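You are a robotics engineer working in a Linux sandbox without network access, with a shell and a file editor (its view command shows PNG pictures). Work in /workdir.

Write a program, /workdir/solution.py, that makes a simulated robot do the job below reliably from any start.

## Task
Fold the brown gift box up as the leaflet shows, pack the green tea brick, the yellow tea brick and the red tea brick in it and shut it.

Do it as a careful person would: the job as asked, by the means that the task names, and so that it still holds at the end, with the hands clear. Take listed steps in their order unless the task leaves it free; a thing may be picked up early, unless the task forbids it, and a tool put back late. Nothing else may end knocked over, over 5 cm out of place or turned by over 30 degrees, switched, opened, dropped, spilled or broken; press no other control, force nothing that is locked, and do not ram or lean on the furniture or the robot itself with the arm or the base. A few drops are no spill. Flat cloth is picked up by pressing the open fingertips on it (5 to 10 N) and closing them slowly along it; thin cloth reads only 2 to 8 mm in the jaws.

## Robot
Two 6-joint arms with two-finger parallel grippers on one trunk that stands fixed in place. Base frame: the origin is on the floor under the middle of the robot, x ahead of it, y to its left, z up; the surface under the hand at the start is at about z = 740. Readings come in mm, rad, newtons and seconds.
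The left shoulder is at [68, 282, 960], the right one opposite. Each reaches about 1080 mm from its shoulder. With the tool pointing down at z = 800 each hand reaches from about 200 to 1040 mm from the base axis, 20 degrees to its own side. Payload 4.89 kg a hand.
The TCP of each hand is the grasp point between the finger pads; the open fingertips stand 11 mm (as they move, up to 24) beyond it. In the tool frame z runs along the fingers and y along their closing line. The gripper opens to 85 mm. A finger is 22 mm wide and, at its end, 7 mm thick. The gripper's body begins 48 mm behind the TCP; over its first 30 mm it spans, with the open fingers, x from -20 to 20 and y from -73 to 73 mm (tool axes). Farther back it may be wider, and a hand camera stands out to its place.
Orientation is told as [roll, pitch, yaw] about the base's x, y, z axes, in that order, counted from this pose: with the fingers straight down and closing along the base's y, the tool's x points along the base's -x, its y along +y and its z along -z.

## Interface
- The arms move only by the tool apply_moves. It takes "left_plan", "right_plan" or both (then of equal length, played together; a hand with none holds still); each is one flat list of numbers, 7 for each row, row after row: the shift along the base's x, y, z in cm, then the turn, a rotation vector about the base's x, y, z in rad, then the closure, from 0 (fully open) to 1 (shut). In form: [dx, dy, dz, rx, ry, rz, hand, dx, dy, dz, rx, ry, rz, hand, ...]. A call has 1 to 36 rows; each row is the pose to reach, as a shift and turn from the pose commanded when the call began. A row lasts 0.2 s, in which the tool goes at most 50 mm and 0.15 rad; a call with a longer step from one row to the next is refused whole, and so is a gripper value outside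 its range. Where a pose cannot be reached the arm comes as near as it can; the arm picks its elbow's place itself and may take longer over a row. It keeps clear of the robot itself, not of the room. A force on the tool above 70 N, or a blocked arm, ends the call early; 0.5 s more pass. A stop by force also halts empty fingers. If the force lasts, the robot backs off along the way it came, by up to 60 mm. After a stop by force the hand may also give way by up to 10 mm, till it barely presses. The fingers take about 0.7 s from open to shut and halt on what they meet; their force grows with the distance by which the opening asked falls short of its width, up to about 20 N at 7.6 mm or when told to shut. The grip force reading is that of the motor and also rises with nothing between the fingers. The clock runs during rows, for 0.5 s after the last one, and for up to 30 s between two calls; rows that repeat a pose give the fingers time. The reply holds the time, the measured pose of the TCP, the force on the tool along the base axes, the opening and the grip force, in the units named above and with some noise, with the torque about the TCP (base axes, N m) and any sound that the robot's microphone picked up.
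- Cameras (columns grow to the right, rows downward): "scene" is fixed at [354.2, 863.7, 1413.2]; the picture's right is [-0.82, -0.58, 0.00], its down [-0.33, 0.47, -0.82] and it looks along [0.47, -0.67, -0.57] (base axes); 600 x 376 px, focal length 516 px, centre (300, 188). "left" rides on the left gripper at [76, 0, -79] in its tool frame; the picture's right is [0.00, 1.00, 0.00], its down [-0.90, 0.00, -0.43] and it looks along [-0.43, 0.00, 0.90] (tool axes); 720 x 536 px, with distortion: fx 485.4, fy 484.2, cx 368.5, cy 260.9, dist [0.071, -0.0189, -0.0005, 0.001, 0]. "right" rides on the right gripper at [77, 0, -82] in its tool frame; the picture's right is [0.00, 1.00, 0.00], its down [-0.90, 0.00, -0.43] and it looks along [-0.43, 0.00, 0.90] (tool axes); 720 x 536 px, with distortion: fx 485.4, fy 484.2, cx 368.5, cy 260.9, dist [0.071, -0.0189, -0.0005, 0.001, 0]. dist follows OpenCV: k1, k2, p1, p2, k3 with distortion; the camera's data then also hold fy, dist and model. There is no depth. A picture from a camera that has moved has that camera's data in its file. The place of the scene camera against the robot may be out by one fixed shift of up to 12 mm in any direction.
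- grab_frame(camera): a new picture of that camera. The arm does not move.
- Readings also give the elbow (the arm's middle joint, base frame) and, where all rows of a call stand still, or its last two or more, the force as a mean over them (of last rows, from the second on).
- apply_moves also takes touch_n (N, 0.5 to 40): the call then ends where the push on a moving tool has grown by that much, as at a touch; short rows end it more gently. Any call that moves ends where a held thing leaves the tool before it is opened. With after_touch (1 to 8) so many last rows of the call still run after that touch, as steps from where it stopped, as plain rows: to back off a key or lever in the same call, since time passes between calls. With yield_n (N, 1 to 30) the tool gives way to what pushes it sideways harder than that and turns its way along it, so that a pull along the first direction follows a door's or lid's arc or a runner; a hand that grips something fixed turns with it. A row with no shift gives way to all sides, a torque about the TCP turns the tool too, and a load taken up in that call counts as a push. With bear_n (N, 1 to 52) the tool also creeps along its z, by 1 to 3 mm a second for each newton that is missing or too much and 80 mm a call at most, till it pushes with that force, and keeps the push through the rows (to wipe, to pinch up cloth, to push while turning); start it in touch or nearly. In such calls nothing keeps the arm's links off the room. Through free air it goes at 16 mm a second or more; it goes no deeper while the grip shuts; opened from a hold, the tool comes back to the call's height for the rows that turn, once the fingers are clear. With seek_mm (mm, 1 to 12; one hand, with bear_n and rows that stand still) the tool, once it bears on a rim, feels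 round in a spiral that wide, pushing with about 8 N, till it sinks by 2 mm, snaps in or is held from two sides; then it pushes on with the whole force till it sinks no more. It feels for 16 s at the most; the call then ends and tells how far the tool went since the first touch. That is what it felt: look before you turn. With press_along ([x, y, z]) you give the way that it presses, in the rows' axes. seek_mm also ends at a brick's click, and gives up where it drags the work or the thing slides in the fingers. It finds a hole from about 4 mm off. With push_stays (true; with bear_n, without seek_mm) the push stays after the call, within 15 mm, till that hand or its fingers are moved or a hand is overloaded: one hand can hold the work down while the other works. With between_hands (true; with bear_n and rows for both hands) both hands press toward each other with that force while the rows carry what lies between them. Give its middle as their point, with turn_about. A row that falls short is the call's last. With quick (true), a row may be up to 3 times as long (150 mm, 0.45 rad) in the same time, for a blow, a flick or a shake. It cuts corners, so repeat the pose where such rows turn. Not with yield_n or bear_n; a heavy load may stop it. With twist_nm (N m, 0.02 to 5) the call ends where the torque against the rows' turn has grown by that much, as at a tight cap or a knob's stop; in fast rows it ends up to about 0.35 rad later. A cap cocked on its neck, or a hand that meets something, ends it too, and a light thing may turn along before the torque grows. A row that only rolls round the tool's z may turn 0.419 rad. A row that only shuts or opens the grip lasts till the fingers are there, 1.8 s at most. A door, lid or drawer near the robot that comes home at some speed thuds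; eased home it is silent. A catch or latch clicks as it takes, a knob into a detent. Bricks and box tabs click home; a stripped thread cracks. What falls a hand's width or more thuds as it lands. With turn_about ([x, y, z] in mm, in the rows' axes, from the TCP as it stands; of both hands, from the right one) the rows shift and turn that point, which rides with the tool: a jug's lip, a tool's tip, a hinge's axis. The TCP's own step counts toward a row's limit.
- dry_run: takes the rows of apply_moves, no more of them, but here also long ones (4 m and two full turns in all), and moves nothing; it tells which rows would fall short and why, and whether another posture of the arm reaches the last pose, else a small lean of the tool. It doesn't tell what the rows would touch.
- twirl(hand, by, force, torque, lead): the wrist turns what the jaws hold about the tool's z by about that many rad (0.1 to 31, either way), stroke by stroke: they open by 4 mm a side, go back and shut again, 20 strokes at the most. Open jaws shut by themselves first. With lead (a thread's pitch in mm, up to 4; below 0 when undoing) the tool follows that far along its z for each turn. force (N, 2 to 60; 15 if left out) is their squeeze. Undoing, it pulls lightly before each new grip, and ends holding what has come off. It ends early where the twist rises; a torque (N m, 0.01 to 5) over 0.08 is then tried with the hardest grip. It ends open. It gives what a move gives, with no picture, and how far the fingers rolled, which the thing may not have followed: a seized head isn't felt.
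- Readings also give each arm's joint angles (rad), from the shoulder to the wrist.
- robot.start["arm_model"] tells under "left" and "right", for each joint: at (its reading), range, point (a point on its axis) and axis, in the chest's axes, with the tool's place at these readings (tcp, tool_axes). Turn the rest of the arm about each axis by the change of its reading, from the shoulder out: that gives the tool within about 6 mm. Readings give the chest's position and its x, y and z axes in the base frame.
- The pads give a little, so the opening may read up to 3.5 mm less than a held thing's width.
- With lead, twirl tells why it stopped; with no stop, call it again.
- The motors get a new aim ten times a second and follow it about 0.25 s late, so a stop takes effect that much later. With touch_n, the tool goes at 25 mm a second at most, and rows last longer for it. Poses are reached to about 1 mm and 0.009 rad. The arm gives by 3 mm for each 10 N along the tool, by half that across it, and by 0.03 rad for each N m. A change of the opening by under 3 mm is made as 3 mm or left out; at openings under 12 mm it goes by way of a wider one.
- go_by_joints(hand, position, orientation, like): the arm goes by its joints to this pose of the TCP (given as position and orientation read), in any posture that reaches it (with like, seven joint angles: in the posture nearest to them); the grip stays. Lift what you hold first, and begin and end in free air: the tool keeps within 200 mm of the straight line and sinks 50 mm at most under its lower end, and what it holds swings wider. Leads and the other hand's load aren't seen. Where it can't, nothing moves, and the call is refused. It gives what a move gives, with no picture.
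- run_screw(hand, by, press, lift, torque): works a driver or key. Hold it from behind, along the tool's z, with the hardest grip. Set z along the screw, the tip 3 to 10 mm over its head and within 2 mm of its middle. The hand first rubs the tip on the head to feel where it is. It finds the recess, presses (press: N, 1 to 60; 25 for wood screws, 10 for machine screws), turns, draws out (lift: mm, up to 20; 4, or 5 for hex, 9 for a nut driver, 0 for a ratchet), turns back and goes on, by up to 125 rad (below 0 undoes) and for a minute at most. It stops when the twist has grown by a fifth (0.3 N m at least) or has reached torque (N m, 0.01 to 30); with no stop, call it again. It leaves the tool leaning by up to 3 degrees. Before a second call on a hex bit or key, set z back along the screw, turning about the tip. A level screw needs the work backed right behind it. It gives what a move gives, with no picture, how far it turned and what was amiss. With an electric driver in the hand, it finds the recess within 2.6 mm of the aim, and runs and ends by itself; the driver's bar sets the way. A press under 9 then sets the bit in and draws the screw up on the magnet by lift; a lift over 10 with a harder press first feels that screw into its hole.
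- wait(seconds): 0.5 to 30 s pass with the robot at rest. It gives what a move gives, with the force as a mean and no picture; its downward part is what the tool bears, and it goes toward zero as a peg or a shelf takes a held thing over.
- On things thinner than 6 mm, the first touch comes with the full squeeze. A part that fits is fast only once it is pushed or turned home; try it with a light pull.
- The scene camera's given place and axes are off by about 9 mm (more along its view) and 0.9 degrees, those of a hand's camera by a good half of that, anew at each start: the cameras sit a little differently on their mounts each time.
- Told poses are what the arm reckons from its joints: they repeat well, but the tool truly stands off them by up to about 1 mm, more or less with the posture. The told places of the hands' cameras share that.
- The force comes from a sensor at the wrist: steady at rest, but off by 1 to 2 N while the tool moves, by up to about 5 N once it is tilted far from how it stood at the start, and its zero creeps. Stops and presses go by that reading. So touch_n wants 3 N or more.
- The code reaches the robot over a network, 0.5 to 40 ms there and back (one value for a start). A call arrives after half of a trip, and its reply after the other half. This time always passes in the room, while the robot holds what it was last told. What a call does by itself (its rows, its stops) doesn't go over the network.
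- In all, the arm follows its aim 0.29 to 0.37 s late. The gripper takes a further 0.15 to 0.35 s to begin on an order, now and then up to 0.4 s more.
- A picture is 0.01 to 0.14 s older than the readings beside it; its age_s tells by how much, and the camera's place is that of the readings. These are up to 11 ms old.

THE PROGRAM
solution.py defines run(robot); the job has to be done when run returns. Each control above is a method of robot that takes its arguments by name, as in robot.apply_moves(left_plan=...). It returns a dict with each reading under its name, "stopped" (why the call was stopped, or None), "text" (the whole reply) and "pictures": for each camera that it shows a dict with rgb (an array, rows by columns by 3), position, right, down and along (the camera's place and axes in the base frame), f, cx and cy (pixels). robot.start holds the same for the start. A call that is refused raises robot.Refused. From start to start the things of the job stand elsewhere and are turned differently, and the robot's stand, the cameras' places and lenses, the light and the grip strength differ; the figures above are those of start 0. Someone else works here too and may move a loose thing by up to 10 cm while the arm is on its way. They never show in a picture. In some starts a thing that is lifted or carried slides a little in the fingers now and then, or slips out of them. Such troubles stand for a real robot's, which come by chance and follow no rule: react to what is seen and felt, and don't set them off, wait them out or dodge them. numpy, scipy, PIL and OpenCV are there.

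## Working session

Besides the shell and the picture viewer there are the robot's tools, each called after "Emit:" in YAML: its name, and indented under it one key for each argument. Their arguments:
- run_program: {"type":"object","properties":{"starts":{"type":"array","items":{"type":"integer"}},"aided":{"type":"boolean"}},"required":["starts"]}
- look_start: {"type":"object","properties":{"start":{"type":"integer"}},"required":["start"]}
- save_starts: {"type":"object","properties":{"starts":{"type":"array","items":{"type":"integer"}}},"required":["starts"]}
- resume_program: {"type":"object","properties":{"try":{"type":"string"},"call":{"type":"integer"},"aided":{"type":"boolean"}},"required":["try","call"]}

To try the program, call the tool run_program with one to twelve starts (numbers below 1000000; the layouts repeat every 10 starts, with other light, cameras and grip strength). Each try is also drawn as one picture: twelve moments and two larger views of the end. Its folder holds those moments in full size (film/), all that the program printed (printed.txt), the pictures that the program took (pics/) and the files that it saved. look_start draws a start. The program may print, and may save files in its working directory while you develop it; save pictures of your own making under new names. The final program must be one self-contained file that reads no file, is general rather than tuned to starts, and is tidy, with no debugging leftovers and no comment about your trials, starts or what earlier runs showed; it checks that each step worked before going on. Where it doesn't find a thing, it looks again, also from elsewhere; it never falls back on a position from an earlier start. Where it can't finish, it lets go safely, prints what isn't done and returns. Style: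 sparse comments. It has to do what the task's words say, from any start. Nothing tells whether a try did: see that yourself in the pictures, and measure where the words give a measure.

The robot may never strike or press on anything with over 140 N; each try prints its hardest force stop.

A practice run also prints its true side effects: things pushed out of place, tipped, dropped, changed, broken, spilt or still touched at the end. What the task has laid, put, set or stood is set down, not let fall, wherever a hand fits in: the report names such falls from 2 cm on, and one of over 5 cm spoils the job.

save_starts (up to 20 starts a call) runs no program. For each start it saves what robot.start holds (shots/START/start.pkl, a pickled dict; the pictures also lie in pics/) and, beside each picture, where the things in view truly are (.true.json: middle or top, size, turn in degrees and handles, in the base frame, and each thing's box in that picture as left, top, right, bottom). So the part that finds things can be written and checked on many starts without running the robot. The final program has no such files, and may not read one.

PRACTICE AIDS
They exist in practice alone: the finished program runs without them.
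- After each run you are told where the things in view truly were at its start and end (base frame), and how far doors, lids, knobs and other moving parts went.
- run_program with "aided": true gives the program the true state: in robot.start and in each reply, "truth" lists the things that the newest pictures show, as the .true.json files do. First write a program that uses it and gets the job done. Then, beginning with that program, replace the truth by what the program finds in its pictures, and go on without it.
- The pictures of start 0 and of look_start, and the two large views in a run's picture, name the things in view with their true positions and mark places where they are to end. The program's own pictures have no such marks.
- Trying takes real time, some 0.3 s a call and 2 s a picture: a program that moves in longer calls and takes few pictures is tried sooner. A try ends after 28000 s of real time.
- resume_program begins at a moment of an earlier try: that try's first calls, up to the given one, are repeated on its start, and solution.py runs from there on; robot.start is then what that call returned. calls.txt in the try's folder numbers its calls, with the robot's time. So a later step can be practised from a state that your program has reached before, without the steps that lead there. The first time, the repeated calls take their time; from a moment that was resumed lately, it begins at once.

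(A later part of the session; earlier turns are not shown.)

```bash
cd /workdir; cat src/c_sight.py
```

```text
MAT_COLOUR = np.array([98.0, 148.0, 133.0])
CELL = 5.0


def disc(size):
    return cv2.getStructuringElement(cv2.MORPH_ELLIPSE, (size, size))


def fill_hull(canvas, pixels):
    corners = cv2.convexHull(np.round(np.clip(pixels, -2000, 2000) * 8).astype(np.int32))
    cv2.fillConvexPoly(canvas, corners, 1, cv2.LINE_8, 3)


def sample(image, pixels, how=cv2.INTER_LINEAR):
    pixels = np.asarray(pixels, np.float32)
    flat = pixels.ndim == 2
    if flat and not len(pixels):
        return np.zeros((0, *image.shape[2:]))
    values = cv2.remap(image, pixels[None] if flat else pixels, None, how)
    return values[0] if flat else values


def between_pixels(image, pixels):
    pixels = np.clip(pixels, 0, np.array(image.shape[::-1]) - 1.001)
    (u, v), (a, b) = pixels.astype(int).T, (pixels % 1).T
    return ((image[v, u] * (1 - a) + image[v, u + 1] * a) * (1 - b)
            + (image[v + 1, u] * (1 - a) + image[v + 1, u + 1] * a) * b)


class Camera:
    """What is learnt about a hand's camera: how it sits on its mount, and its colour cast."""

    def __init__(self):
        self.mount = np.zeros(6)
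        self.gain = None

    def balanced(self, rgb):
        if self.gain is None:
            r, g, b = np.moveaxis(rgb, -1, 0)
            mat = (g > 1.2 * r) & (g > 0.95 * b) & (g > 50)
            if mat.mean() < 0.1:
                return rgb
            gain = MAT_COLOUR / np.median(rgb[mat], 0)
            self.gain = (gain / gain.mean()).astype(np.float32)
        return rgb * self.gain


class View:
    def __init__(self, picture, camera, pose):
        self.camera = camera
        self.place = np.array(picture['position']) - [0, 0, TABLE]
        self.axes = np.array([picture[key] for key in ('right', 'down', 'along')])
        self.focal = np.array([picture['f'], picture.get('fy', picture['f'])])
        self.middle = np.array([picture['cx'], picture['cy']])
        lens = np.array([[self.focal[0], 0, self.middle[0]], [0, self.focal[1], self.middle[1]], [0, 0, 1]])
        rgb = cv2.undistort(np.asarray(picture['rgb'], np.float32), lens, np.array(picture.get('dist', [0] * 5), float))
        self.rgb = camera.balanced(cv2.GaussianBlur(rgb, (0, 0), 0.8))
        self.free = self.unhidden(pose, 30 if not camera.mount.any() else 16)
        r, g, b = np.moveaxis(self.rgb, -1, 0)
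        card = ((r - b) > 0.025 * (r + g + b) + 1) & (r > 0.75 * g)
        self.mat = ((g > 1.2 * r) & (g > b) & (g > 30)).astype(np.uint8)
        self.card = cv2.morphologyEx(card.astype(np.uint8), cv2.MORPH_CLOSE, disc(5))
        self.card = cv2.morphologyEx(self.card, cv2.MORPH_OPEN, disc(5))
        outside, inside = (cv2.distanceTransform(m, cv2.DIST_L2, 5) for m in (1 - self.card, self.card))
        self.gap = cv2.GaussianBlur(np.clip(outside - inside + self.card - 0.5, -60, 60), (0, 0), 1)
        black = (r + g + b < 0.3 * np.median(g) + 25) & (self.card == 0)
        self.free &= 1 - cv2.dilate(cv2.morphologyEx(black.astype(np.uint8), cv2.MORPH_OPEN, disc(3)), disc(7))
        self.vote = (2 * self.card.astype(np.float32) - 1) * self.free

    def unhidden(self, pose, margin):
        """The pixels that the hand's own fingers leave free."""
        hidden = np.zeros(self.rgb.shape[:2], np.uint8)
        for s in (1, -1):
            half = pose[6] / 2
            pad = cuboid((-11, 11), (s * half, s * (half + 7)), (0, -37))
            back = cuboid((-11, 11), (s * half, s * (half + 14)), (-10, -45))
            link = cuboid((-12, 12), (s * half * 0.8, s * (half + 33)), (-46, -85))
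            for part in (np.r_[pad, back], link):
                fill_hull(hidden, self.pixels(part @ tool_axes(pose).T + pose[:3]))
        border = np.pad(self.rgb.max(2)[1:-1, 1:-1] == 0, 1, constant_values=True).astype(np.uint8)
        return 1 - (cv2.dilate(hidden, disc(2 * margin + 1)) | cv2.dilate(border, disc(17)))

    def frame(self):
        mount = self.camera.mount
        return self.place + mount[:3] @ self.axes, turn(mount[3:]) @ self.axes

    def pixels(self, points):
        place, axes = self.frame()
        seen = (points - place) @ axes.T
        return seen[..., :2] / np.maximum(seen[..., 2:], 1) * self.focal + self.middle

    def ground(self, pixels, z=0.0):
        place, axes = self.frame()
        rays = np.c_[(pixels - self.middle) / self.focal, np.ones(len(pixels))] @ axes
        return (place + rays * (z - place[2]) / np.minimum(rays[:, 2:], -0.05))[:, :2]

    def from_above(self, image, xs, ys):
        x, y = np.meshgrid(xs, ys)
        return sample(image, self.pixels(np.stack([x, y, 0 * x], -1)))

    def cover(self, parts):
        canvas = np.zeros(self.card.shape, np.uint8)
        for part in parts:
            fill_hull(canvas, self.pixels(part))
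        return canvas

    def outline(self, state):
        """The rim points that stand out against the background here, and the face on which they do."""
        every = np.arange(len(RIM_PANEL))
        axes = panel_frames(state)[0][RIM_PANEL]
        middle = rim(state, every, 0 * every)
        at = self.pixels(middle)
        along, out = (self.pixels(middle + np.einsum('nij,nj->ni', axes[..., :2], way)) - at
                      for way in (RIM_ALONG, RIM_OUT))
        normal = along[:, ::-1] * [1, -1] / np.maximum(np.linalg.norm(along, axis=1, keepdims=True), 1e-6)
        normal *= np.where((normal * out).sum(1) < 0, -1, 1)[:, None]
        face = CARD * np.sign(((self.pixels(middle + axes[..., 2]) - at) * normal).sum(1))
        at, cover = self.pixels(rim(state, every, face)), self.cover(slabs(state))
        good = sample(self.free, at, cv2.INTER_NEAREST) > 0
        for way in (2, 6):
            good &= sample(cover, at + way * normal, cv2.INTER_NEAREST) == 0
        return every[good], face[good]

    def bricks(self, z):
        """colour: (x, y, yaw, stance) of each brick whose label shows; lying bricks have their tops at z."""
        low, high = self.rgb.min(2), self.rgb.max(2)
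        white = (low > 0.8 * high) & (low > 0.55 * np.percentile(self.rgb[..., 1], 80))
        white = cv2.morphologyEx(white.astype(np.uint8), cv2.MORPH_OPEN, disc(3))
        found = {}
        for contour in cv2.findContours(white, cv2.RETR_EXTERNAL, cv2.CHAIN_APPROX_NONE)[0]:
            if cv2.contourArea(contour) < 150:
                continue
            hull = cv2.convexHull(self.ground(contour[:, 0], z).astype(np.float32))
            centre, size, yaw = cv2.minAreaRect(hull)
            yaw, size = (yaw, np.array(size)) if size[0] > size[1] else (yaw + 90, np.array(size[::-1]))
            if np.abs(size / LABEL - 1).max() > 0.3 or cv2.contourArea(hull) < 0.85 * size.prod():
                continue
            brick = self.brick(np.array(centre), wrap(yaw, 180), size, z)
            if brick:
                found[brick[0]] = brick[1]
        return found

    def brick(self, centre, yaw, size, z):
        """Traces a label's four edges and reads the colour around it."""
        depth, sides, colours = np.arange(-4, 4.1, 0.25), [], []
        for k in range(4):
            out, half = unit(yaw + 90 * k), size[k % 2] / 2
            across = np.linspace(-0.35, 0.35, 12) * size[1 - k % 2]
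            points = centre + across[:, None, None] * unit(yaw + 90 * k + 90) + (half + depth)[:, None] * out
            colour = sample(self.rgb, self.pixels(np.dstack([points, np.full(points.shape[:2], z)])))
            low = colour.min(2)
            level = (low[:, depth < 0].max(1) + low[:, depth > 0].min(1))[:, None] / 2
            fall = np.maximum(-np.diff(low), 0) * (np.abs(low[:, 1:] - level) < 0.7 * np.ptp(low, axis=1)[:, None] / 2)
            reach = half + (fall * (depth[1:] - 0.125)).sum(1) / np.maximum(fall.sum(1), 1e-6)
            sides.append(np.polyfit(across, reach, 1))
            colours.append(np.median(colour[:, depth > 0][np.arange(12), low[:, depth > 0].argmin(1)], 0))
        r, g, b = np.median(colours, 0)
        tests = {'green': g > 1.35 * r and g > 1.2 * b, 'red': r > 1.55 * g, 'yellow': min(r, g) > 1.35 * b}
        names = [name for name, passed in tests.items() if passed]
        if not names:
            return None
        slope, reach = np.array(sides).T
        centre = centre + flat_turn(yaw) @ (reach[:2] - reach[2:]) / 2
        yaw -= np.degrees(np.average(slope, weights=[1, 3, 1, 3]))
        eye = self.frame()[0][2]
        top = eye - (eye - z) * LABEL.sum() / reach.sum()
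        return names[0], np.r_[centre, yaw, LYING if -6 < top - z < 12 else ASKEW]

    def brick_outline(self, colour, state):
        """The visible part of the outline of the largest patch of a brick's colour."""
        r, g, b = np.moveaxis(self.rgb, -1, 0)
        patch = {'green': g > 1.3 * np.maximum(r, b) + 5, 'yellow': np.minimum(r, g) > 1.9 * b + 12,
                 'red': r > 1.65 * g + 8}[colour].astype(np.uint8) & self.free
        contours = cv2.findContours(cv2.morphologyEx(patch, cv2.MORPH_OPEN, disc(3)), cv2.RETR_EXTERNAL,
                                    cv2.CHAIN_APPROX_NONE)[0]
        hulls = [cv2.convexHull(contour) for contour in contours]
        patch[:] = 0
        if hulls:
            fill_hull(patch, max(hulls, key=cv2.contourArea))
        known = cv2.erode(self.free, disc(7))
        for part in slabs(state):
            if part[:, 2].max() > 15:
                cv2.polylines(known, [cv2.convexHull(self.pixels(part).astype(np.int32))], True, 0, 9)
        return np.argwhere((patch - cv2.erode(patch, disc(3))) & known)[::3, ::-1]

    def unlabelled_brick(self, colour, z, state):
        """Like bricks, for one that may lie on any of its faces."""
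        points = self.brick_outline(colour, state)
        if len(points) < 20:
            return None
        spread = self.ground(points, z)
        if not 30 < np.ptp(spread, axis=0).max() < 130 or spread[:, 0].mean() > 1080:
            return None

        def misfit(values, size):
            corners = cuboid(*np.outer(size / 2 - 0.8, (-1, 1))) @ turn([0, 0, values[2]]).T
            corners = self.pixels(corners + [*values[:2], z - BRICK[2] + size[2] / 2])
            hull = corners[cv2.convexHull(corners.astype(np.float32), returnPoints=False)[:, 0]]
            out = (np.roll(hull, -1, 0) - hull)[:, ::-1] * [1, -1]
            return (((points[:, None] - hull) * out).sum(2) / np.linalg.norm(out, axis=1)).max(1) + 0.7

        fits = [(least_squares(misfit, [*spread.mean(0), yaw], args=(BRICK[order],), loss='soft_l1', max_nfev=25), lie)
                for order, lie in (([0, 1, 2], LYING), ([0, 2, 1], UPRIGHT), ([1, 2, 0], UPRIGHT))
                for yaw in (0, 60, 120)]
        best, stance = min(fits, key=lambda found: found[0].cost)
        if np.abs(best.fun).mean() > 3:
            return np.r_[self.ground(points, z + 10).mean(0), best.x[2], ASKEW]
        return np.r_[best.x, stance]


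def search(views, state, yaws, within):
    """The place and turn at which the box's shape covers the most card."""
    half, steps = 80, int(within / CELL)
    grid = np.arange(-half - steps, half + steps + 1) * CELL
    origin = np.array([state['x'], state['y']])
    votes = [view.from_above(view.vote, origin[0] + grid, origin[1] + grid) for view in views]
    best = -np.inf, state
    for yaw in yaws:
        parts, score = slabs({**state, 'yaw': yaw}), 0
        for view, vote in zip(views, votes):
            shape, eye = np.zeros((2 * half + 1,) * 2, np.uint8), view.frame()[0]
            for part in parts:
                shadow = eye[:2] + (part[:, :2] - eye[:2]) * eye[2] / (eye[2] - part[:, 2:])
                fill_hull(shape, (shadow - origin) / CELL + half)
            score = score + cv2.matchTemplate(vote, shape.astype(np.float32), cv2.TM_CCORR)
        if score.max() > best[0]:
            dy, dx = (np.array(np.unravel_index(score.argmax(), score.shape)) - steps) * CELL
            best = score.max(), {**state, 'x': origin[0] + dx, 'y': origin[1] + dy, 'yaw': yaw}
    return best[1]


def scan(views, state, name, angles):
    """The angle of one crease at which the box's shape covers the most card."""
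    def score(angle):
        parts = slabs({**state, name: angle})
        return sum(float((view.cover(parts) * view.vote).sum()) for view in views) - 2 * abs(angle - state[name])
    return {**state, name: float(max([state[name], *angles], key=score))}


def fit(views, state, loose=(), cameras=()):
    """Lays the box's outline on the pictures. Returns the state and the share of the outline that fits."""
    names = ['x', 'y', 'yaw', *loose]
    first = np.r_[[state[n] for n in names], np.zeros(6 * len(cameras) + 1)]
    doubt = np.r_[[50] * 3, [6] * len(loose), [2, 2, 2, 0.25, 0.25, 0.25] * len(cameras), 0.2]
    values = first.copy()

    def unpack(values):
        for i, camera in enumerate(cameras):
            camera.mount = values[len(names) + 6 * i:][:6].copy()
        return {**state, **dict(zip(names, values))}

    def gaps(values):
        axes, origins = panel_frames(unpack(values))
        found = []
        for view, (index, face) in zip(views, outlines):
            panel = RIM_PANEL[index]
            points = np.einsum('nij,nj->ni', axes[panel], np.c_[RIM_PLACE[index], face]) + origins[panel]
            found.append(between_pixels(view.gap, view.pixels(points)) + values[-1])
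        return np.concatenate(found)

    def misfit(values):
        gap = gaps(values)
        return np.r_[np.sign(gap) * scale * np.sqrt(np.log1p((gap / scale) ** 2)), (values - first) / doubt]

    for scale in (8, 3, 1.2):
        outlines = [view.outline(unpack(values)) for view in views]
        values = least_squares(misfit, values, max_nfev=15, ftol=1e-4).x
    gap = gaps(values)
    return unpack(values), float((np.abs(gap) < 3).sum() / max(len(gap), 60))


def table_edge(views, state):
    """Where the mat's near edge crosses y = 0, and the turn of its normal."""
    xs, ys, points = np.arange(450.0, 800), np.arange(-400.0, 400, 8), []
    for view in views:
        free = view.free * (1 - cv2.dilate(view.cover(slabs(state)), disc(21)))
        mat, free = (view.from_above(image.astype(np.float32), xs, ys) for image in (view.mat, free))
        for y, row, known in zip(ys, mat, free):
            i = int(np.argmax(np.convolve(row > 0.5, np.ones(12), 'valid') == 12))
            if i > 20 and known[i - 20:i + 12].min() > 0.9 and row[i - 20:i - 3].max() < 0.5:
                points.append((xs[i] - 0.5, y))
    if len(points) < 15:
        return None
    x, y = np.array(points).T
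    line = least_squares(lambda p: np.r_[p[0] + p[1] * y - x, 30 * p[1]], [np.median(x), 0], loss='cauchy').x
    return line[0], -np.degrees(np.arctan(line[1]))
```

```bash
cd /workdir; sed -n 1,420p src/d_job.py
```

```text
SIDES = ['left side', 'right side']
EARS = [f'{side} {end} ear' for side in HANDS for end in ('back', 'front')]
WINGS = ['left wing', 'right wing']
LID_PARTS = WINGS + ['flap', 'back wall', 'lid']
NEAR_CORNER = (-11, 0, 0)
# Which end of the side, how far the ear is bent, and the least of that which it has to keep.
EAR_FOLDS = {'back': (1, 145, 78), 'front': (-1, 134, 62)}
# Each brick's place in the tray: x toward the front wall, y, and the width by which it is gripped to go there.
SLOTS = {'green': (24, -26, 56), 'yellow': (-28, -26, 56), 'red': (-1, 40, 40)}


class Frame:
    def __init__(self, origin, yaw):
        self.origin, self.yaw, self.axes = np.array(origin, float), yaw, flat_turn(yaw)

    def point(self, x, y):
        return self.origin + self.axes @ [x, y]

    def local(self, point):
        return (point[..., :2] - self.origin) @ self.axes

    def pose(self, point, lean=(0, 0), spin=0, opening=0, corner=(0, 0, 0)):
        return hand_pose([*self.point(*point[:2]), point[2]], self.axes @ lean, spin + self.yaw, opening, corner)


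def beneath(angle, radius):
    """How far out and how high a point on a panel's outer face is, from its crease."""
    out, up = unit(angle)
    return radius * out + CARD * up, CARD + radius * up - CARD * out


def viewpoint(hand, target, distance, lean, spin=0):
    """The pose from which the camera has the target in the part of its picture that the fingers leave free."""
    sighted = np.array([76, 0, -103]) + distance * np.array([-0.25, 0, 0.97])
    return first_reachable(hand, (hand_pose([*target, 0], (lean[0] - more, lean[1]), spin, corner=sighted)
                                  for more in range(0, 41, 4)))


class Eyes:
    """Keeps track of the box, the bricks and the table's edge."""

    def __init__(self, robot):
        self.robot = robot
        self.arms = Arms(robot)
        self.cameras = {hand: Camera() for hand in HANDS}
        self.box = dict(FLAT)
        self.bricks = {}
        self.fallen = set()
        self.overview = []
        self.edge = None

    def picture(self, hand):
        pose = self.arms.measured(hand, self.arms.pose[hand])
        picture = self.robot.grab_frame(camera=hand)['pictures'][hand]
        return View(picture, self.cameras[hand], pose)

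    def pictures(self, poses, z=220):
        self.arms.travel(poses, z, rest=2)
        return [self.picture(hand) for hand in poses]

    def sweep(self, attempt):
        views, y = [], (210, 140, 330)[attempt]
        for x, lean in ((640, 0), (740, -18)):
            views += self.pictures({h: hand_pose([x, SIGN[h] * y, 330], (lean, 0)) for h in HANDS})
        self.overview = list(views)
        return views

    def survey(self):
        """Finds everything, and fits the cameras' mounts to views of the blank from all round."""
        for attempt in range(3):
            views = self.sweep(attempt)
            blank = search(views, {**FLAT, 'x': 800.0}, np.arange(-180, 180, 5), 300)
            frame = Frame((blank['x'], blank['y']), blank['yaw'])
            for hand in HANDS:
                self.arms.travel({OTHER[hand]: self.arms.aside(OTHER[hand])}, 220)
                notch = min(frame.point(115, 90), frame.point(115, -90), key=lambda p: p[0] - SIGN[hand] * p[1])
                for target, distance, spin in ((frame.point(50, 0), 390, -80), (notch, 200, -80),
                                               (notch, 200, 80), (frame.point(50, 0), 390, 80)):
                    views += self.pictures({hand: viewpoint(hand, target, distance, (-8, 0), spin)}, 80)
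            self.box, share = fit(views, blank, cameras=list(self.cameras.values()))
            edge = table_edge(views, self.box)
            if share > 0.8 and edge:
                self.edge = Frame((edge[0] - 2, 0), edge[1])
                self.note_bricks(views)
                return
            self.arms.travel({h: self.arms.aside(h) for h in HANDS}, 220)
        raise Trouble('the blank was not found')

    def note_bricks(self, views):
        nearest = {}
        for view in views:
            for colour, brick in view.bricks(BRICK[2]).items():
                far = np.linalg.norm(brick[:2] - view.place[:2])
                if far < nearest.get(colour, np.inf):
                    nearest[colour], self.bricks[colour] = far, brick[:3]

    def sight(self, view, colour, near):
        """x, y, yaw and stance of a brick. One that has fallen need not show its label."""
        z = BRICK[2] + 2 * CARD * self.in_tray(near)
        seen = view.bricks(z).get(colour)
        return view.unlabelled_brick(colour, z, self.box) if seen is None and colour in self.fallen else seen

    def spot(self, colour, near):
        """Looks down on the place where a brick should be."""
        hand = self.hand_for(near)
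        self.bricks.pop(colour, None)
        self.arms.travel({OTHER[hand]: self.arms.aside(OTHER[hand])}, 220)
        for lean in ((12, 0), (-10, 15), (0, -15)):
            view, = self.pictures({hand: viewpoint(hand, near, 300, lean)})
            seen = self.sight(view, colour, near)
            if seen is not None:
                self.bricks[colour] = seen[:3]
                return seen
        return None

    def find_brick(self, colour):
        for attempt in range(3):
            if colour not in self.bricks:
                views = self.sweep(attempt)
                self.note_bricks(views)
                for view in views:
                    seen = None if colour in self.bricks else self.sight(view, colour, view.place)
                    if seen is not None:
                        self.spot(colour, seen[:2])
        if colour not in self.bricks:
            raise Trouble(f'the {colour} brick was not found')
        return self.bricks[colour]

    def look(self, loose=(), scanned=(), slant=0, middle=40):
        """Measures the box's place and the creases that are loose; the scanned ones may be at any angle."""
        for attempt in range(3):
            target = self.ahead().point(middle, 0)
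            views = self.pictures({h: viewpoint(h, target, 420, (slant - 8 * attempt, SIGN[h] * 22)) for h in HANDS})
            box = search(views, self.box, self.box['yaw'] + np.arange(-20, 21, 4) * (1 + 3 * attempt), 150)
            box, share = fit(views, box, loose)
            for name in scanned:
                box = scan(views, box, name, range(0, 131, 6))
            if scanned:
                box, share = fit(views, box, loose)
            if share > 0.7:
                self.box = box
                return views
        raise Trouble('the box is not in the shape that it should have')

    def box_has_moved(self):
        """Whether the hands, from where they are, see the mat where the box should be."""
        views = [self.picture(hand) for hand in HANDS]
        covers = [view.cover(slabs(self.box)) & view.free for view in views]
        bare = sum(int((cover & view.mat).sum()) for cover, view in zip(covers, views))
        return bare > 0.06 * sum(int(cover.sum()) for cover in covers)

    def is_bare(self, point):
        xs, ys = (middle + np.arange(-70.0, 71, 10) for middle in point)
        mat = sum(int(view.from_above(view.mat & view.free, xs, ys).sum()) for view in self.overview)
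        return mat > 0.8 * sum(int(view.from_above(view.free, xs, ys).sum()) for view in self.overview)

    def in_tray(self, point):
        return bool((np.abs(self.ahead().local(point)) < (FLOOR_X, FLOOR_Y)).all())

    def hand_for(self, point):
        return 'left' if point[1] > 0 or self.in_tray(point) else 'right'

    def clear_of_box(self, pose, laden=False):
        """Whether a hand in this pose keeps off the parts of the box that stand up."""
        half, margin = pose[6] / 2, 8 if laden else 3
        hand = [lattice((-11, 11), (-half - 14, half + 14), 0), HAND_BODY]
        hand = np.vstack(hand + [lattice((-28, 28), (-20, 20), 7)] * laden) @ tool_axes(pose).T + pose[:3]
        hand[:, :2] = self.ahead().local(hand)
        parts = [part for part in slabs({**self.box, 'x': 0, 'y': 0, 'yaw': 0}) if part[:, 2].max() > 15]
        return not any(((hand > part.min(0) - (margin, margin, 200)) & (hand < part.max(0) + margin)).all(1).any()
                       for part in parts)

    def ahead(self):
        """The box's frame with x toward the lid."""
        return Frame((self.box['x'], self.box['y']), wrap(self.box['yaw']))

    def behind(self):
        """The box's frame with x toward the front wall."""
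        return Frame((self.box['x'], self.box['y']), wrap(self.box['yaw'] + 180))


class Job(Eyes):
    def __init__(self, robot):
        super().__init__(robot)
        self.held = {}
        self.packed = set()

    # Bricks

    def grip_on(self, hand, brick, spin, opening):
        """The pose for gripping a brick, leaning toward the shoulder where it lies far off."""
        spin += wrap(brick[2] - spin, 90)
        back = unit(spin) * np.copysign(1, unit(spin) @ (shoulder(hand)[:2] - brick[:2]))
        grip = first_reachable(hand, (hand_pose([*brick[:2], 50], lean * back, spin, opening)
                                      for lean in range(0, 41, 4)))
        return at_height(grip, 7 + 0.06 * slant_of(grip))

    def ways_to_grip(self, hand, brick, wanted):
        """Spin, opening and width of each grip that the box and the arm allow, the best first."""
        ways = []
        for k in range(4):
            spin, width = wrap(brick[2] + 90 * k), BRICK[1 - k % 2]
            for opening in (width + 24, width + 10):
                grip = self.grip_on(hand, brick, spin, opening)
                if abs(spin) < 140 and reachable(hand, grip) and self.clear_of_box(grip):
                    ways.append((round(slant_of(grip)), width != wanted, abs(spin), (spin, opening, width)))
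                    break
        return [way[-1] for way in sorted(ways)]

    def approach(self, hand, colour, spin, opening):
        """Brings the open hand over a brick, looking twice. Returns the brick unless it has gone elsewhere."""
        arms, brick = self.arms, self.bricks[colour]
        above = backed(self.grip_on(hand, brick, spin, opening), 120)
        arms.travel({OTHER[hand]: arms.aside(OTHER[hand]), hand: eased(hand, above)}, 220, rest=2)
        seen = self.sight(self.picture(hand), colour, brick)
        if seen is None or np.linalg.norm(seen[:2] - brick[:2]) > 25:
            self.spot(colour, (brick if seen is None else seen)[:2])
            return None
        self.bricks[colour], grip = seen[:3], self.grip_on(hand, seen, spin, opening)
        if seen[3] != LYING:
            return seen
        if not self.clear_of_box(grip):
            return None
        arms.move({hand: [eased(hand, backed(grip, 75)), backed(grip, 32)]}, rest=3)
        if colour in self.fallen:
            return seen
        near = self.sight(self.picture(hand), colour, seen)
        if near is None or np.linalg.norm(near[:2] - seen[:2]) > 8:
            self.spot(colour, seen[:2])
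            return None
        return np.r_[near[:3], LYING]

    def pick(self, colour, wanted=None):
        """Takes up a brick, by the width wanted if that can be done, and returns the hand that holds it."""
        arms, misses = self.arms, 0
        for _ in range(14):
            brick = self.find_brick(colour)
            hand = self.hand_for(brick)
            ways = self.ways_to_grip(hand, brick, wanted)
            if misses < len(ways):
                spin, opening, width = ways[misses]
                brick = self.approach(hand, colour, spin, opening)
                if brick is None:
                    continue
            if misses >= len(ways) or brick[3] != LYING:
                self.rake(colour)
                misses = 0
                continue
            grip = self.grip_on(hand, brick, spin, opening)
            arms.move({hand: backed(grip, 26)}, rest=0)
            if arms.move({hand: grip}, 4, touch=6):
                arms.move({hand: opened(grip, width - 10)}, rest=3)
                if -3.5 < arms.width(hand) - width < 1.5:
                    self.held[hand] = colour, width, grip[2]
                    del self.bricks[colour]
                    return hand
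                arms.move({hand: grip}, rest=3)
            arms.lift(60, hand, step=15)
            misses += 1
        raise Trouble(f'the {colour} brick could not be gripped')

    def rake(self, colour):
        """Draws a brick into the open by a fingertip on its top, which also lays it flat."""
        arms, frame = self.arms, self.behind()
        brick = self.spot(colour, self.bricks[colour][:2])
        if brick is None:
            return
        way = frame.point(*SLOTS['red'][:2]) - brick[:2]
        if not self.in_tray(brick):
            away = brick[:2] - frame.origin
            way = 50 * away / np.linalg.norm(away)
            way[0] = np.clip(way[0], self.edge.origin[0] + 70 - brick[0], max(0, 900 - brick[0]))
        if brick[3] == UPRIGHT:
            way = unit(brick[2] + 90) * np.copysign(30, way @ unit(brick[2] + 90))
        way *= max(1, (20 if brick[3] == LYING else 30) / np.linalg.norm(way))
        hand = self.hand_for(brick)
        finger = eased(hand, hand_pose([*brick[:2], 68], spin=wrap(np.degrees(np.arctan2(way[1], way[0])) + 90, 180)))
        arms.travel({OTHER[hand]: arms.aside(OTHER[hand]), hand: finger}, 220)
        if not arms.move({hand: at_height(finger, 10)}, 3, touch=4):
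            strokes = int(np.linalg.norm(way) / 16) + 1
            for _ in range(strokes):
                if arms.pose[hand][2] > 15:
                    arms.stroke(hand, way / strokes, 5)
        arms.lift(90, hand, step=15)
        self.fallen.add(colour)
        self.spot(colour, brick[:2] + way)

    def shift(self, hand, *path):
        """Moves a brick. Returns whether it is still in the fingers."""
        arms, width = self.arms, self.held[hand][1]
        kept = arms.move({hand: [opened(eased(hand, pose), width - 10) for pose in path]}, 25, laden=True)
        if kept and arms.width(hand) > width - 7:
            return True
        self.recover(hand)
        return False

    def recover(self, hand):
        """Looks for the brick that has slipped from this hand."""
        arms, (colour, width, _) = self.arms, self.held.pop(hand)
        self.fallen.add(colour)
        arms.move({hand: opened(arms.pose[hand], width + 6)}, rest=3)
        self.spot(colour, arms.pose[hand][:2])

    def carry(self, hand, *goals):
        """Takes a brick over each goal in turn, as low as the box allows. Returns whether it is still held."""
        for goal in goals:
            start = self.arms.pose[hand]
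            for z in (35, 72, 175):
                way = at_height(start, z), opened(at_height(goal, z), start[6])
                if all(self.clear_of_box(eased(hand, pose), laden=True) for pose in np.linspace(*way, 40)):
                    break
            if not self.shift(hand, *way):
                return False
        return True

    def set_down(self, hand, surface, clearance):
        """Lowers the brick and lets it go. Returns False if it slips, or if something is in the way."""
        arms, (_, width, height) = self.arms, self.held[hand]
        above, goal = arms.pose[hand], at_height(arms.pose[hand], surface + height - 0.5)
        arms.move({hand: goal}, 4, touch=5, laden=True)
        if arms.width(hand) < width - 7:
            self.recover(hand)
            return False
        if arms.pose[hand][2] > goal[2] + 12:
            self.shift(hand, above)
            return False
        arms.move({hand: opened(arms.pose[hand], width + clearance)}, rest=3)
        del self.held[hand]
        arms.lift(70, hand, step=12)
        return True

    def in_the_way(self, point):
        """Whether a brick here could be met by the blank on its way to the edge, or by the folding."""
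        start, end = self.ahead().point(35, 0), self.edge.point(110, 0)
        return min(np.linalg.norm(point - p) for p in np.linspace(start, end, 10)) < 290

    def clear_bricks(self):
        for _ in range(10):
            awkward = [c for c in SLOTS if self.in_the_way(self.find_brick(c)[:2]) or self.bricks[c][0] > 930]
            if not awkward:
                return
            self.park(self.pick(awkward[0]))
        raise Trouble('the bricks could not be moved out of the way')

    def park(self, hand):
        (colour, width, _), grip = self.held[hand], self.arms.pose[hand]
        spots = [self.edge.point(x, SIGN[hand] * y) for y in (370, 410, 450) for x in range(70, 271, 20)]
        spots = [p for p in spots if not self.in_the_way(p) and reachable(hand, hand_pose([*p, 130]))
                 and all(np.linalg.norm(p - brick[:2]) > 100 for brick in self.bricks.values())]
        spots.sort(key=lambda p: (not self.is_bare(p), self.edge.local(p)[0] < 120, np.linalg.norm(p - grip[:2])))
        for spot in spots:
            if self.carry(hand, np.r_[spot, grip[2:]]) and self.set_down(hand, 0, 20):
                self.bricks[colour] = np.r_[spot, grip[5] + 90 * (width == BRICK[0])]
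            if hand not in self.held:
                return
        raise Trouble('there is no room to put a brick aside')

    # The flat blank

    def line_up(self, slack=1):
        """Drags the blank to the table's edge, front wall first, so that a finger can get under its panels."""
        for _ in range(12):
            now = self.ahead()
            x, y = self.edge.local(now.origin)
            askew = wrap(self.edge.yaw - now.yaw)
            if abs(askew) < slack and abs(x - 24) < 2.5 * slack and abs(y) < 25:
                return
            middle = now.point(35, 0)
            room = (self.edge.local(middle)[0] - 20) / 95
            most = 2 * np.degrees(np.arcsin(np.clip(room, 0, 0.55)))
            goal = self.edge.point(24 + 35 if abs(askew) < 20 else 110, 0)
            self.drag(middle, goal, np.clip(askew, -most, most))
            self.note_bricks(self.look())
            self.clear_bricks()
        raise Trouble('the blank could not be lined up with the edge')

    def drag(self, start, goal, angle):
        span, lean = (95, 12) if max(self.box[name] for name in SIDES) < 10 else (50, 20)

        def fingers(share, z):
            across = span * unit(self.edge.yaw + 90 + angle * (share - 0.5))
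            middle = start + (goal - start) * share
            return {h: hand_pose([*middle + s * across, z], (0, s * lean), s * -90 + angle * (share - 0.5))
                    for h, s in SIGN.items()}

        self.arms.travel(fingers(0, 15), 120, rest=2)
        if self.box_has_moved():
            return
        self.arms.move(fingers(0, 1), 5)
        path = [fingers(share, 1) for share in np.linspace(0, 1, 13)]
        self.arms.move({h: [row[h] for row in path] for h in HANDS}, 10)
        self.arms.lift(20, *HANDS, step=6)
        place = goal + flat_turn(angle) @ (self.ahead().origin - start)
        self.box.update(x=place[0], y=place[1], yaw=self.box['yaw'] + angle)

    def hold(self, frame, hand, point, lean=(0, 25), z=90):
        """Presses the card to the table with one finger."""
        s = SIGN[hand]
        finger = eased(hand, frame.pose([*point, 15], (lean[0], s * lean[1]), s * -90))
        self.arms.travel({hand: finger}, z, rest=0)
        self.arms.move({hand: at_height(finger, -4)}, 6)

    # The tray

    def fold_side(self, hand, top):
        arms, frame, s = self.arms, self.ahead(), SIGN[hand]

        def finger(out, z, lean=35):
            return frame.pose([-50, s * (FLOOR_Y + out), z], (-6, s * lean), s * -90, corner=NEAR_CORNER)

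        def bender(angle):
            return finger(*beneath(angle, 34), np.interp(angle, [90, 145], [35, 14]))

        arms.travel({hand: finger(64, 90)}, 90)
        self.hold(frame, OTHER[hand], (8, -s * 10))
        arms.move({hand: [finger(64, 20), finger(64, -16), finger(36, -16)]
                   + [bender(a) for a in np.linspace(-26, top, 26)]})
        arms.wait(20)
```

```bash
cd /workdir; sed -n '421,$p' src/d_job.py
```

```text
        arms.move({hand: [bender(a) for a in np.linspace(top, 50, 12)] + [finger(44, 40), finger(44, 90)]})
        arms.lift(90, OTHER[hand], step=20)

    def fold_sides(self):
        for attempt in range(3):
            self.line_up(4)
            for hand in HANDS:
                if self.box[hand + ' side'] < 78:
                    self.fold_side(hand, 158 + 5 * attempt)
                    self.box.update({hand + ' side': 90, hand + ' front ear': -24, hand + ' back ear': -24})
            self.look(SIDES + EARS, SIDES)
            if min(self.box[name] for name in SIDES) >= 78:
                return
        raise Trouble('the sides do not stay up')

    def fold_ear(self, hand, end, top):
        arms, frame, s = self.arms, self.ahead(), SIGN[hand]

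        def finger(angle, z=14):
            x, y = flat_turn(angle) @ [40, -12]
            return frame.pose([end * (60.7 + x), s * (88 - y), z], (0, s * 8), s * -90)

        arms.travel({hand: finger(-48)}, 70, rest=0)
        arms.move({hand: [finger(a) for a in np.linspace(-48, top, 26)]})
        arms.wait(10)
        arms.move({hand: [finger(a) for a in np.linspace(top, 45, 10)] + [finger(45, 90)]})

    def fold_ears(self):
        for attempt in range(3):
            for hand, s in SIGN.items():
                ends = [end for end in EAR_FOLDS if self.box[f'{hand} {end} ear'] < EAR_FOLDS[end][2]]
                if ends:
                    self.arms.travel({hand: self.ahead().pose([60, s * 180, 120], (0, s * 8), s * -90)}, 90)
                    self.hold(self.ahead(), OTHER[hand], (8, -s * 25))
                    for end in ends:
                        self.fold_ear(hand, EAR_FOLDS[end][0], EAR_FOLDS[end][1] + 6 * attempt)
                        self.box[f'{hand} {end} ear'] = 84
                    self.arms.lift(90, OTHER[hand], step=20)
            self.look(SIDES + EARS, EARS)
            if all(self.box[f'{hand} {end} ear'] >= EAR_FOLDS[end][2] for hand in HANDS for end in EAR_FOLDS):
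                return
        raise Trouble('the ears do not stay folded in')

    def roll_front(self):
        """Raises the front wall and rolls its inner part over the ears."""
        arms, frame = self.arms, self.ahead()

        def lifter(out, z):
            return frame.pose([-FLOOR_X - out, 0, z], (-35, 0), corner=NEAR_CORNER)

        def roller(angle):
            lean = -np.interp(angle, [0, 30, 90, 150], [35, 30, 10, 0])
            with_edge = 90 - angle > -lean
            crease = np.array([np.interp(angle, [30, 60], [-64, -66.5]), WALL + CARD])
            x, z = crease + flat_turn(90 - angle) @ [42 if with_edge else 29, np.interp(angle, [60, 180], [1.4, 6.4])]
            return frame.pose([x, 0, z], (lean, 0), 90, corner=(0, -6.5 if with_edge else 6.5, 0))

        arms.travel({'right': lifter(126, 90)}, 90)
        self.hold(frame, 'left', (45, 0), (20, 8))
        arms.move({'right': [lifter(126, -30), lifter(76, -30)] + [lifter(*beneath(a, 78)) for a in range(-20, 86, 5)]})
        arms.move({'right': roller(-5)})
        for first, last in ((0, 60), (60, 100), (100, 150)):
            arms.move({'right': [roller(a) for a in np.arange(first, last + 1, 2.5)]})
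        arms.wait(10)
        arms.move({'right': [roller(a) for a in range(150, 0, -10)] + [frame.pose([-140, 0, 90], (-35, 0), 90)]})

    def jaws_on_wall(self):
        """The right hand's way from outside the rolled wall till it has the wall between its jaws."""
        return [self.ahead().pose([x, 0, z], (lean, 0), 90, opening, (0, opening / 2, 0)) for x, z, opening, lean in (
            (-150, 70, 70, -50), (-100, 15, 70, -50), (-80, 20, 70, -50), (-65, 25, 70, -50), (-65, 25, 50, -42),
            (-65, 24, 42, -32), (-65.5, 17, 36, -18), (-65.5, 10, 32, -6), (-65.5, 6, 28, 0))]

    def squeeze_front(self):
        """Shuts the jaws on the rolled wall till its tabs stand over their slots."""
        arms, way = self.arms, self.jaws_on_wall()
        arms.move({'right': way[:2]})
        arms.move({'right': way[2:]}, 5)
        for x, z, opening in ((-54, 6, 22), (-55, 6, 15), (-57, 7, 8), (-60, 8, 0)):
            arms.move({'right': self.ahead().pose([x, 0, z], spin=90, opening=opening)}, 4, rest=3)
        return 6 < arms.width('right') < 13

    def lock_front(self):
        """Slides the tray onto the table by its squeezed wall, and presses the wall's top till both tabs click."""
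        arms, start = self.arms, self.ahead()
        frame = Frame(start.point(105 - self.edge.local(start.origin)[0], 0), start.yaw)

        def jaws(opening):
            return frame.pose([-60, 0, 8], spin=90, opening=opening)

        def presser(z, y=64):
            return frame.pose([-60, y, z], (0, 35), -90, corner=(11, 0, 0))

        arms.travel({'left': presser(80, 130)}, 80)
        arms.move({'right': jaws(0)}, 12)
        self.box.update(x=frame.origin[0], y=frame.origin[1])
        arms.move({'left': [presser(65), presser(52)]}, 20)
        for z in (39, 35, 31, 27):
            arms.move({'left': presser(z)}, 3, rest=2)
            arms.move({'right': jaws(13)}, rest=5)
            if arms.clicks >= 2:
                break
            arms.move({'right': jaws(0)}, rest=3)
        arms.move({'left': [presser(60), presser(80, 130)]}, 10)
        return arms.clicks >= 2

    def fold_front(self):
        arms = self.arms
        self.line_up(4.5)
        arms.clicks = 0
        self.roll_front()
        for _ in range(3):
            if self.squeeze_front() and self.lock_front():
                break
            self.hold(self.ahead(), 'left', (45, 0), (20, 8))
            arms.move({'right': self.jaws_on_wall()[::-1]}, 8)
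        else:
            raise Trouble('the tabs do not click home')
        arms.move({'right': opened(arms.pose['right'], 26)}, rest=3)
        arms.lift(90, 'right', step=15)
        self.box.update({name: 89 for name in SIDES + EARS[1::2]})
        self.box.update({'front wall': 90, 'wall top': 82, 'inner wall': 98})
        self.look(['front wall'], ['front wall'])
        if abs(self.box['front wall'] - 90) > 12:
            raise Trouble('the front wall does not stand')

    def slide_tray(self, origin, yaw):
        """Slides the tray round by its front wall."""
        arms, start = self.arms, self.ahead()
        start.yaw = wrap(start.yaw + 90) - 90
        middle, goal = start.point(80, 0), Frame(origin, yaw).point(80, 0)
        frames = [Frame(point - 80 * unit(angle), angle)
                  for point, angle in zip(np.linspace(middle, goal, 25), np.linspace(start.yaw, yaw, 25))]

        def jaws(frame, z, opening):
            return frame.pose([-61, 0, z], (0, -lean), 90, opening)

        for lean in range(0, 36, 5):
            if all(reachable('left', jaws(frame, 70, 0)) for frame in frames):
                break
        arms.travel({'right': arms.aside('right')}, 220)
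        arms.travel({'left': jaws(start, 56, 30)}, 220)
        if arms.move({'left': jaws(start, 14, 30)}, 5, touch=6):
            arms.move({'left': jaws(start, 14, 0)}, rest=3)
            if 6 < arms.width('left') < 13:
                if arms.move({'left': [jaws(frame, 20, 0) for frame in frames]}, 20, laden=True):
                    arms.move({'left': jaws(frames[-1], 14, 0)}, 5)
                reached = arms.pose['left']
                yaw = reached[5] - 90
                self.box.update(zip('xy', reached[:2] + 61 * unit(yaw)), yaw=yaw)
            arms.move({'left': opened(arms.pose['left'], 26)}, rest=3)
        arms.lift(70, 'left', step=20)

    def move_tray(self, origin, yaw, slack, loose, slant=0):
        for _ in range(5):
            if np.linalg.norm(self.ahead().origin - origin) < slack and abs(wrap(self.box['yaw'] - yaw)) < slack / 2:
                return
            self.slide_tray(origin, yaw)
            self.look(loose, slant=slant)
        raise Trouble('the tray could not be moved')

    def turn_round(self):
        origin = self.edge.point(163, 15 + max(0, self.edge.origin[0] - 675))
        self.move_tray(origin, self.edge.yaw - 180, 5, ['back wall'])

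    # The lid

    def under_lid(self, frame, wall, lid=0, radius=100):
        crease = np.array([-FLOOR_X, CARD]) + WALL * unit(180 - wall)
        x, z = crease + flat_turn(180 - wall - lid) @ [radius, CARD]
        return frame.pose([x, -12, z], (-35, 0), corner=NEAR_CORNER)

    def raise_back(self):
        """Stands the back wall up, then lays the lid down again, as its wings can't be folded in the air."""
        arms, frame = self.arms, self.behind()

        def presser(angle):
            x, z = flat_turn(angle) @ [68, CARD]
            return frame.pose([-FLOOR_X - x, -10, CARD + z], (0, -25), 90)

        outside = frame.pose([-290, -12, -35], (-35, 0), corner=NEAR_CORNER)
        arms.travel({'right': outside}, 110)
        self.hold(frame, 'left', (-15, 15), (15, 15))
        arms.move({'right': [self.under_lid(frame, a, 0, 141) for a in range(-10, 101, 5)]})
        arms.move({'right': [self.under_lid(frame, a, 0, 141) for a in range(100, 30, -6)]
                   + [at_height(outside, 130), at_height(outside, 210)]})
        arms.move({'right': [at_height(presser(65), 235)] + [presser(a) for a in range(65, -1, -5)]})
        arms.move({'right': at_height(presser(0), -4)}, 6)
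        arms.wait(20)
        arms.move({'left': arms.lifted('left', 90)}, 8)

    def fold_wing(self, hand, top):
        arms, frame, s = self.arms, self.behind(), SIGN[hand]

        def finger(out, z, lean=35):
            return frame.pose([-195, s * (82.6 + out), z], (0, s * lean), s * -90, corner=NEAR_CORNER)

        def bender(angle):
            return finger(*beneath(angle, 27), np.interp(angle, [90, 145], [35, 12]))

        arms.travel({hand: finger(58, 20)}, 150, rest=0)
        arms.move({hand: [finger(58, -12), finger(30, -12)] + [bender(a) for a in np.linspace(-20, top, 26)]})
        arms.wait(15)
        arms.move({hand: [bender(a) for a in np.linspace(top, 60, 12)] + [finger(28, 50), finger(28, 90)]})

    def fold_flap(self, top):
        arms, frame = self.arms, self.behind()

        def finger(out, z):
            return frame.pose([-228 - out, -10, z], (-35, 0), corner=NEAR_CORNER)

        def bender(angle):
            return finger(*beneath(angle, 27))

        arms.travel({'right': finger(62, -16)}, 90, rest=0)
        arms.move({'right': [finger(29, -16)] + [bender(a) for a in np.linspace(-30, top, 26)]})
        arms.wait(15)
        arms.move({'right': [bender(a) for a in np.linspace(top, 60, 12)] + [finger(32, 50), finger(32, 90)]})

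    def hold_lid(self, hand):
        if self.arms.pose[hand][2] > 0:
            self.hold(self.behind(), hand, (-135, SIGN[hand] * 25))
        self.arms.lift(90, OTHER[hand], step=20)

    def fold_lid(self):
        for attempt in range(3):
            for hand in HANDS:
                if self.box[OTHER[hand] + ' wing'] < 84:
                    self.hold_lid(OTHER[hand])
                    self.fold_wing(hand, 155 + 7 * attempt)
                    self.box[OTHER[hand] + ' wing'] = 91
            if self.box['flap'] < 48:
                self.hold_lid('left')
                self.fold_flap(108 + 7 * attempt)
                self.box['flap'] = 60
            self.arms.lift(90, *HANDS, step=10)
            self.box['back wall'] = 5
            self.look(WINGS + ['flap', 'back wall', 'floor'], WINGS + ['flap', 'back wall'], middle=80)
            if min(self.box[name] for name in WINGS) >= 84 and self.box['flap'] >= 48:
                return
            self.turn_round()
        raise Trouble('the wings or the flap do not stay folded')

    def stand_lid(self):
        arms = self.arms
        for attempt in range(3):
            frame, top = self.behind(), 88 + 6 * attempt
            outside = frame.pose([-265, -12, -25], (-35, 0))
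            arms.travel({'right': outside}, 110)
            self.hold(frame, 'left', (-15, 15), (15, 15))
            arms.move({'right': [self.under_lid(frame, -10)]
                       + [self.under_lid(frame, a, min(a, 12)) for a in np.linspace(0, top, 23)]})
            arms.wait(10)
            arms.move({'right': [self.under_lid(frame, a) for a in range(top, 35, -8)] + [at_height(outside, 70)]})
            arms.lift(220, *HANDS, step=25)
            self.box.update({'back wall': 46, 'floor': 0})
            self.look(LID_PARTS, ['back wall'], -15)
            if self.box['back wall'] > 38:
                return
            self.turn_round()
        raise Trouble('the back wall does not stay up')

    def turn_sideways(self):
        self.move_tray(self.edge.point(105, 0), self.edge.yaw - 90, 12, LID_PARTS, -15)

    # Packing

    def check_packed(self):
        """Looks into the tray. A brick that doesn't lie flat in its place has to be taken again."""
        arms, frame, seen = self.arms, self.behind(), {}
        arms.travel({'right': arms.aside('right')}, 220)
        for distance, lean in ((250, 0), (220, -10), (300, 8)):
            if self.packed - set(seen):
                view, = self.pictures({'left': viewpoint('left', frame.origin, distance, (lean, 0))})
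                sights = {colour: self.sight(view, colour, frame.origin) for colour in self.packed}
                seen.update({colour: brick for colour, brick in sights.items() if brick is not None})
        for colour in sorted(self.packed):
            brick, slot = seen.get(colour), SLOTS[colour][:2]
            if brick is not None and brick[3] == LYING:
                half = np.abs(flat_turn(brick[2] - frame.yaw)) @ BRICK[:2] / 2
                if (np.abs(frame.local(brick) - slot) + half < BRICK[1::-1] / 2 + 9).all():
                    continue
            self.packed.remove(colour)
            self.fallen.add(colour)
            self.spot(colour, frame.point(*slot))

    def put_in(self, colour):
        arms, frame, (x, y, width) = self.arms, self.behind(), SLOTS[colour]
        hand = self.pick(colour, width)
        grip, spin = arms.pose[hand], -180 if width == BRICK[0] else -90
        if slant_of(grip) > 2 or self.held[hand][1] != width:
            self.park(hand)
            return
        start = frame.local(grip)
        way = [(*start * min(1, 190 / np.linalg.norm(start)), spin)]
        if start[0] < -FLOOR_X - 20:
            first = max(start[0], -300) if start[1] < -140 else -300
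            way = [(first, -160, -235), (-70, -160, -235), (x, -140, spin)]
        if not self.carry(hand, *(frame.pose([a, b, 0], spin=s) for a, b, s in way)):
            return
        top, goal = backed(arms.pose[hand], BRICK[2] - self.held[hand][2]), frame.pose([x, y, 0], spin=spin)
        seen = self.picture(hand).bricks(top[2]).get(colour)
        if seen is not None:
            goal[:2] -= np.clip(seen[:2] - top[:2], -10, 10)
        if self.carry(hand, goal) and self.set_down(hand, 2 * CARD, 6):
            self.packed.add(colour)
        elif hand in self.held:
            self.park(hand)

    def pack(self):
        for _ in range(14):
            missing = [colour for colour in SLOTS if colour not in self.packed]
            if not missing:
                return
            self.put_in(min(missing, key=lambda colour: not self.in_tray(self.find_brick(colour))))
            self.look(['back wall', 'flap'], slant=-15)
            self.turn_sideways()
            if not any(self.in_tray(brick) for brick in self.bricks.values()):
                self.check_packed()
        raise Trouble('the bricks could not all be put in')

    def close_lid(self):
        """One hand pushes the lid over and steadies the back wall; the other tucks the flap in and presses."""
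        arms, frame = self.arms, self.behind()

        def pusher(wall, lid, lean):
            crease = np.array([-FLOOR_X, CARD]) + WALL * unit(180 - wall)
            x, z = crease + flat_turn(180 - wall - lid) @ [55, CARD]
            return frame.pose([x, 0, z], (lean, 0), -90, corner=(0, 6.5, 0))

        def cradle(lid, opening, lean):
            x, z = np.array([-FLOOR_X, WALL + CARD]) + flat_turn(90 - lid) @ [55, CARD]
            return frame.pose([x, 0, z], (lean, 0), -90, opening, (0, opening / 2 + 3, 0))

        def helper(x, z, lean=20, corner=(0, 0, 0)):
            return frame.pose([x, 0, z], (lean, 0), -180, corner=corner)

        def tucker(x, z):
            return helper(x, z, 12, NEAR_CORNER)

        arms.travel({'right': frame.pose([-235, 0, 60], (-35, 0), -90), 'left': helper(62, 60)}, 230)
        arms.move({'left': helper(62, 41)}, 5)
        arms.move({'right': [pusher(a, max(0, a - 50) / 3, -45) for a in range(31, 89, 4)]})
        arms.move({'right': [pusher(90, a, np.interp(a, [12, 58], [-45, -28])) for a in range(12, 59, 2)]})
        arms.move({'right': [cradle(58, opening, -28) for opening in (0, 40, 75)]}, 5)
        arms.move({'right': [cradle(58, 75, -42), cradle(58, 63, -42)]}, 4)
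        arms.move({'left': [helper(62, 56), helper(110, 60)]})
        arms.move({'left': [helper(110, 100), tucker(85, 78)], 'right': cradle(69, 63, -34)}, 10)
        arms.move({'left': [tucker(70, 76), tucker(58, 72), tucker(47, 69)]}, 3)
        for lid, x, z in ((74, 48, 62), (78, 50, 57), (82, 52, 55)):
            arms.move({'left': tucker(x, z), 'right': cradle(lid, 63, lid / 2 - 68)}, 3)
        arms.move({'left': [tucker(75, 56), helper(90, 100), helper(50, 100, 0), helper(50, 75, 0)]}, 10)
        arms.move({'left': helper(50, 56, 0)}, 3)
        arms.move({'right': frame.pose([-110, 0, 110], (-34, 0), -90, 63)})
        arms.move({'left': helper(52, 46, 0)}, 3)
        arms.wait(25)
        arms.lift(70, 'left', step=5)

    def shut(self):
        for _ in range(3):
            self.close_lid()
            try:
                self.box.update({'back wall': 88, 'lid': 92, 'flap': 88})
                self.look(['back wall', 'lid'], ['lid', 'back wall'], -25, 0)
            except Trouble:
                self.box.update({'back wall': 50, 'lid': 45, 'flap': 60})
                self.look(LID_PARTS, ['lid', 'back wall', 'lid'], -25, 0)
            if self.box['back wall'] + self.box['lid'] > 174:
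                return
        raise Trouble('the lid does not stay shut')

    def let_go(self):
        arms = self.arms
        for hand in list(self.held):
            self.set_down(hand, 0, 12)
        for hand in HANDS:
            if arms.width(hand) > arms.pose[hand][6] + 4:
                arms.move({hand: opened(arms.pose[hand], min(arms.width(hand) + 30, 85))}, rest=3)
            if arms.pose[hand][2] < 100:
                arms.move({hand: backed(arms.pose[hand], 80)}, 15)
        arms.travel({h: arms.aside(h) for h in HANDS}, 220)


STEPS = (('finding the things', Job.survey), ('moving the bricks aside', Job.clear_bricks),
         ('lining the blank up', Job.line_up), ('folding the sides', Job.fold_sides),
         ('folding the ears', Job.fold_ears), ('folding the front wall', Job.fold_front),
         ('turning the tray round', Job.turn_round),
         ('raising the back wall', Job.raise_back), ('folding the wings and the flap', Job.fold_lid),
         ('standing the lid up', Job.stand_lid), ('turning the box sideways', Job.turn_sideways),
         ('packing the bricks', Job.pack), ('shutting the lid', Job.shut))


def run(robot):
    job = Job(robot)
    for number, (_, step) in enumerate(STEPS):
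        try:
            step(job)
        except (Trouble, robot.Refused) as trouble:
            print(f'Stopped: {trouble}. Not done:', ', '.join(name for name, _ in STEPS[number:]) + '.')
            break
    else:
        print('The box is folded, packed and shut.')
    try:
        job.let_go()
    except (Trouble, robot.Refused) as trouble:
        print(f'The hands could not be drawn back: {trouble}')
```

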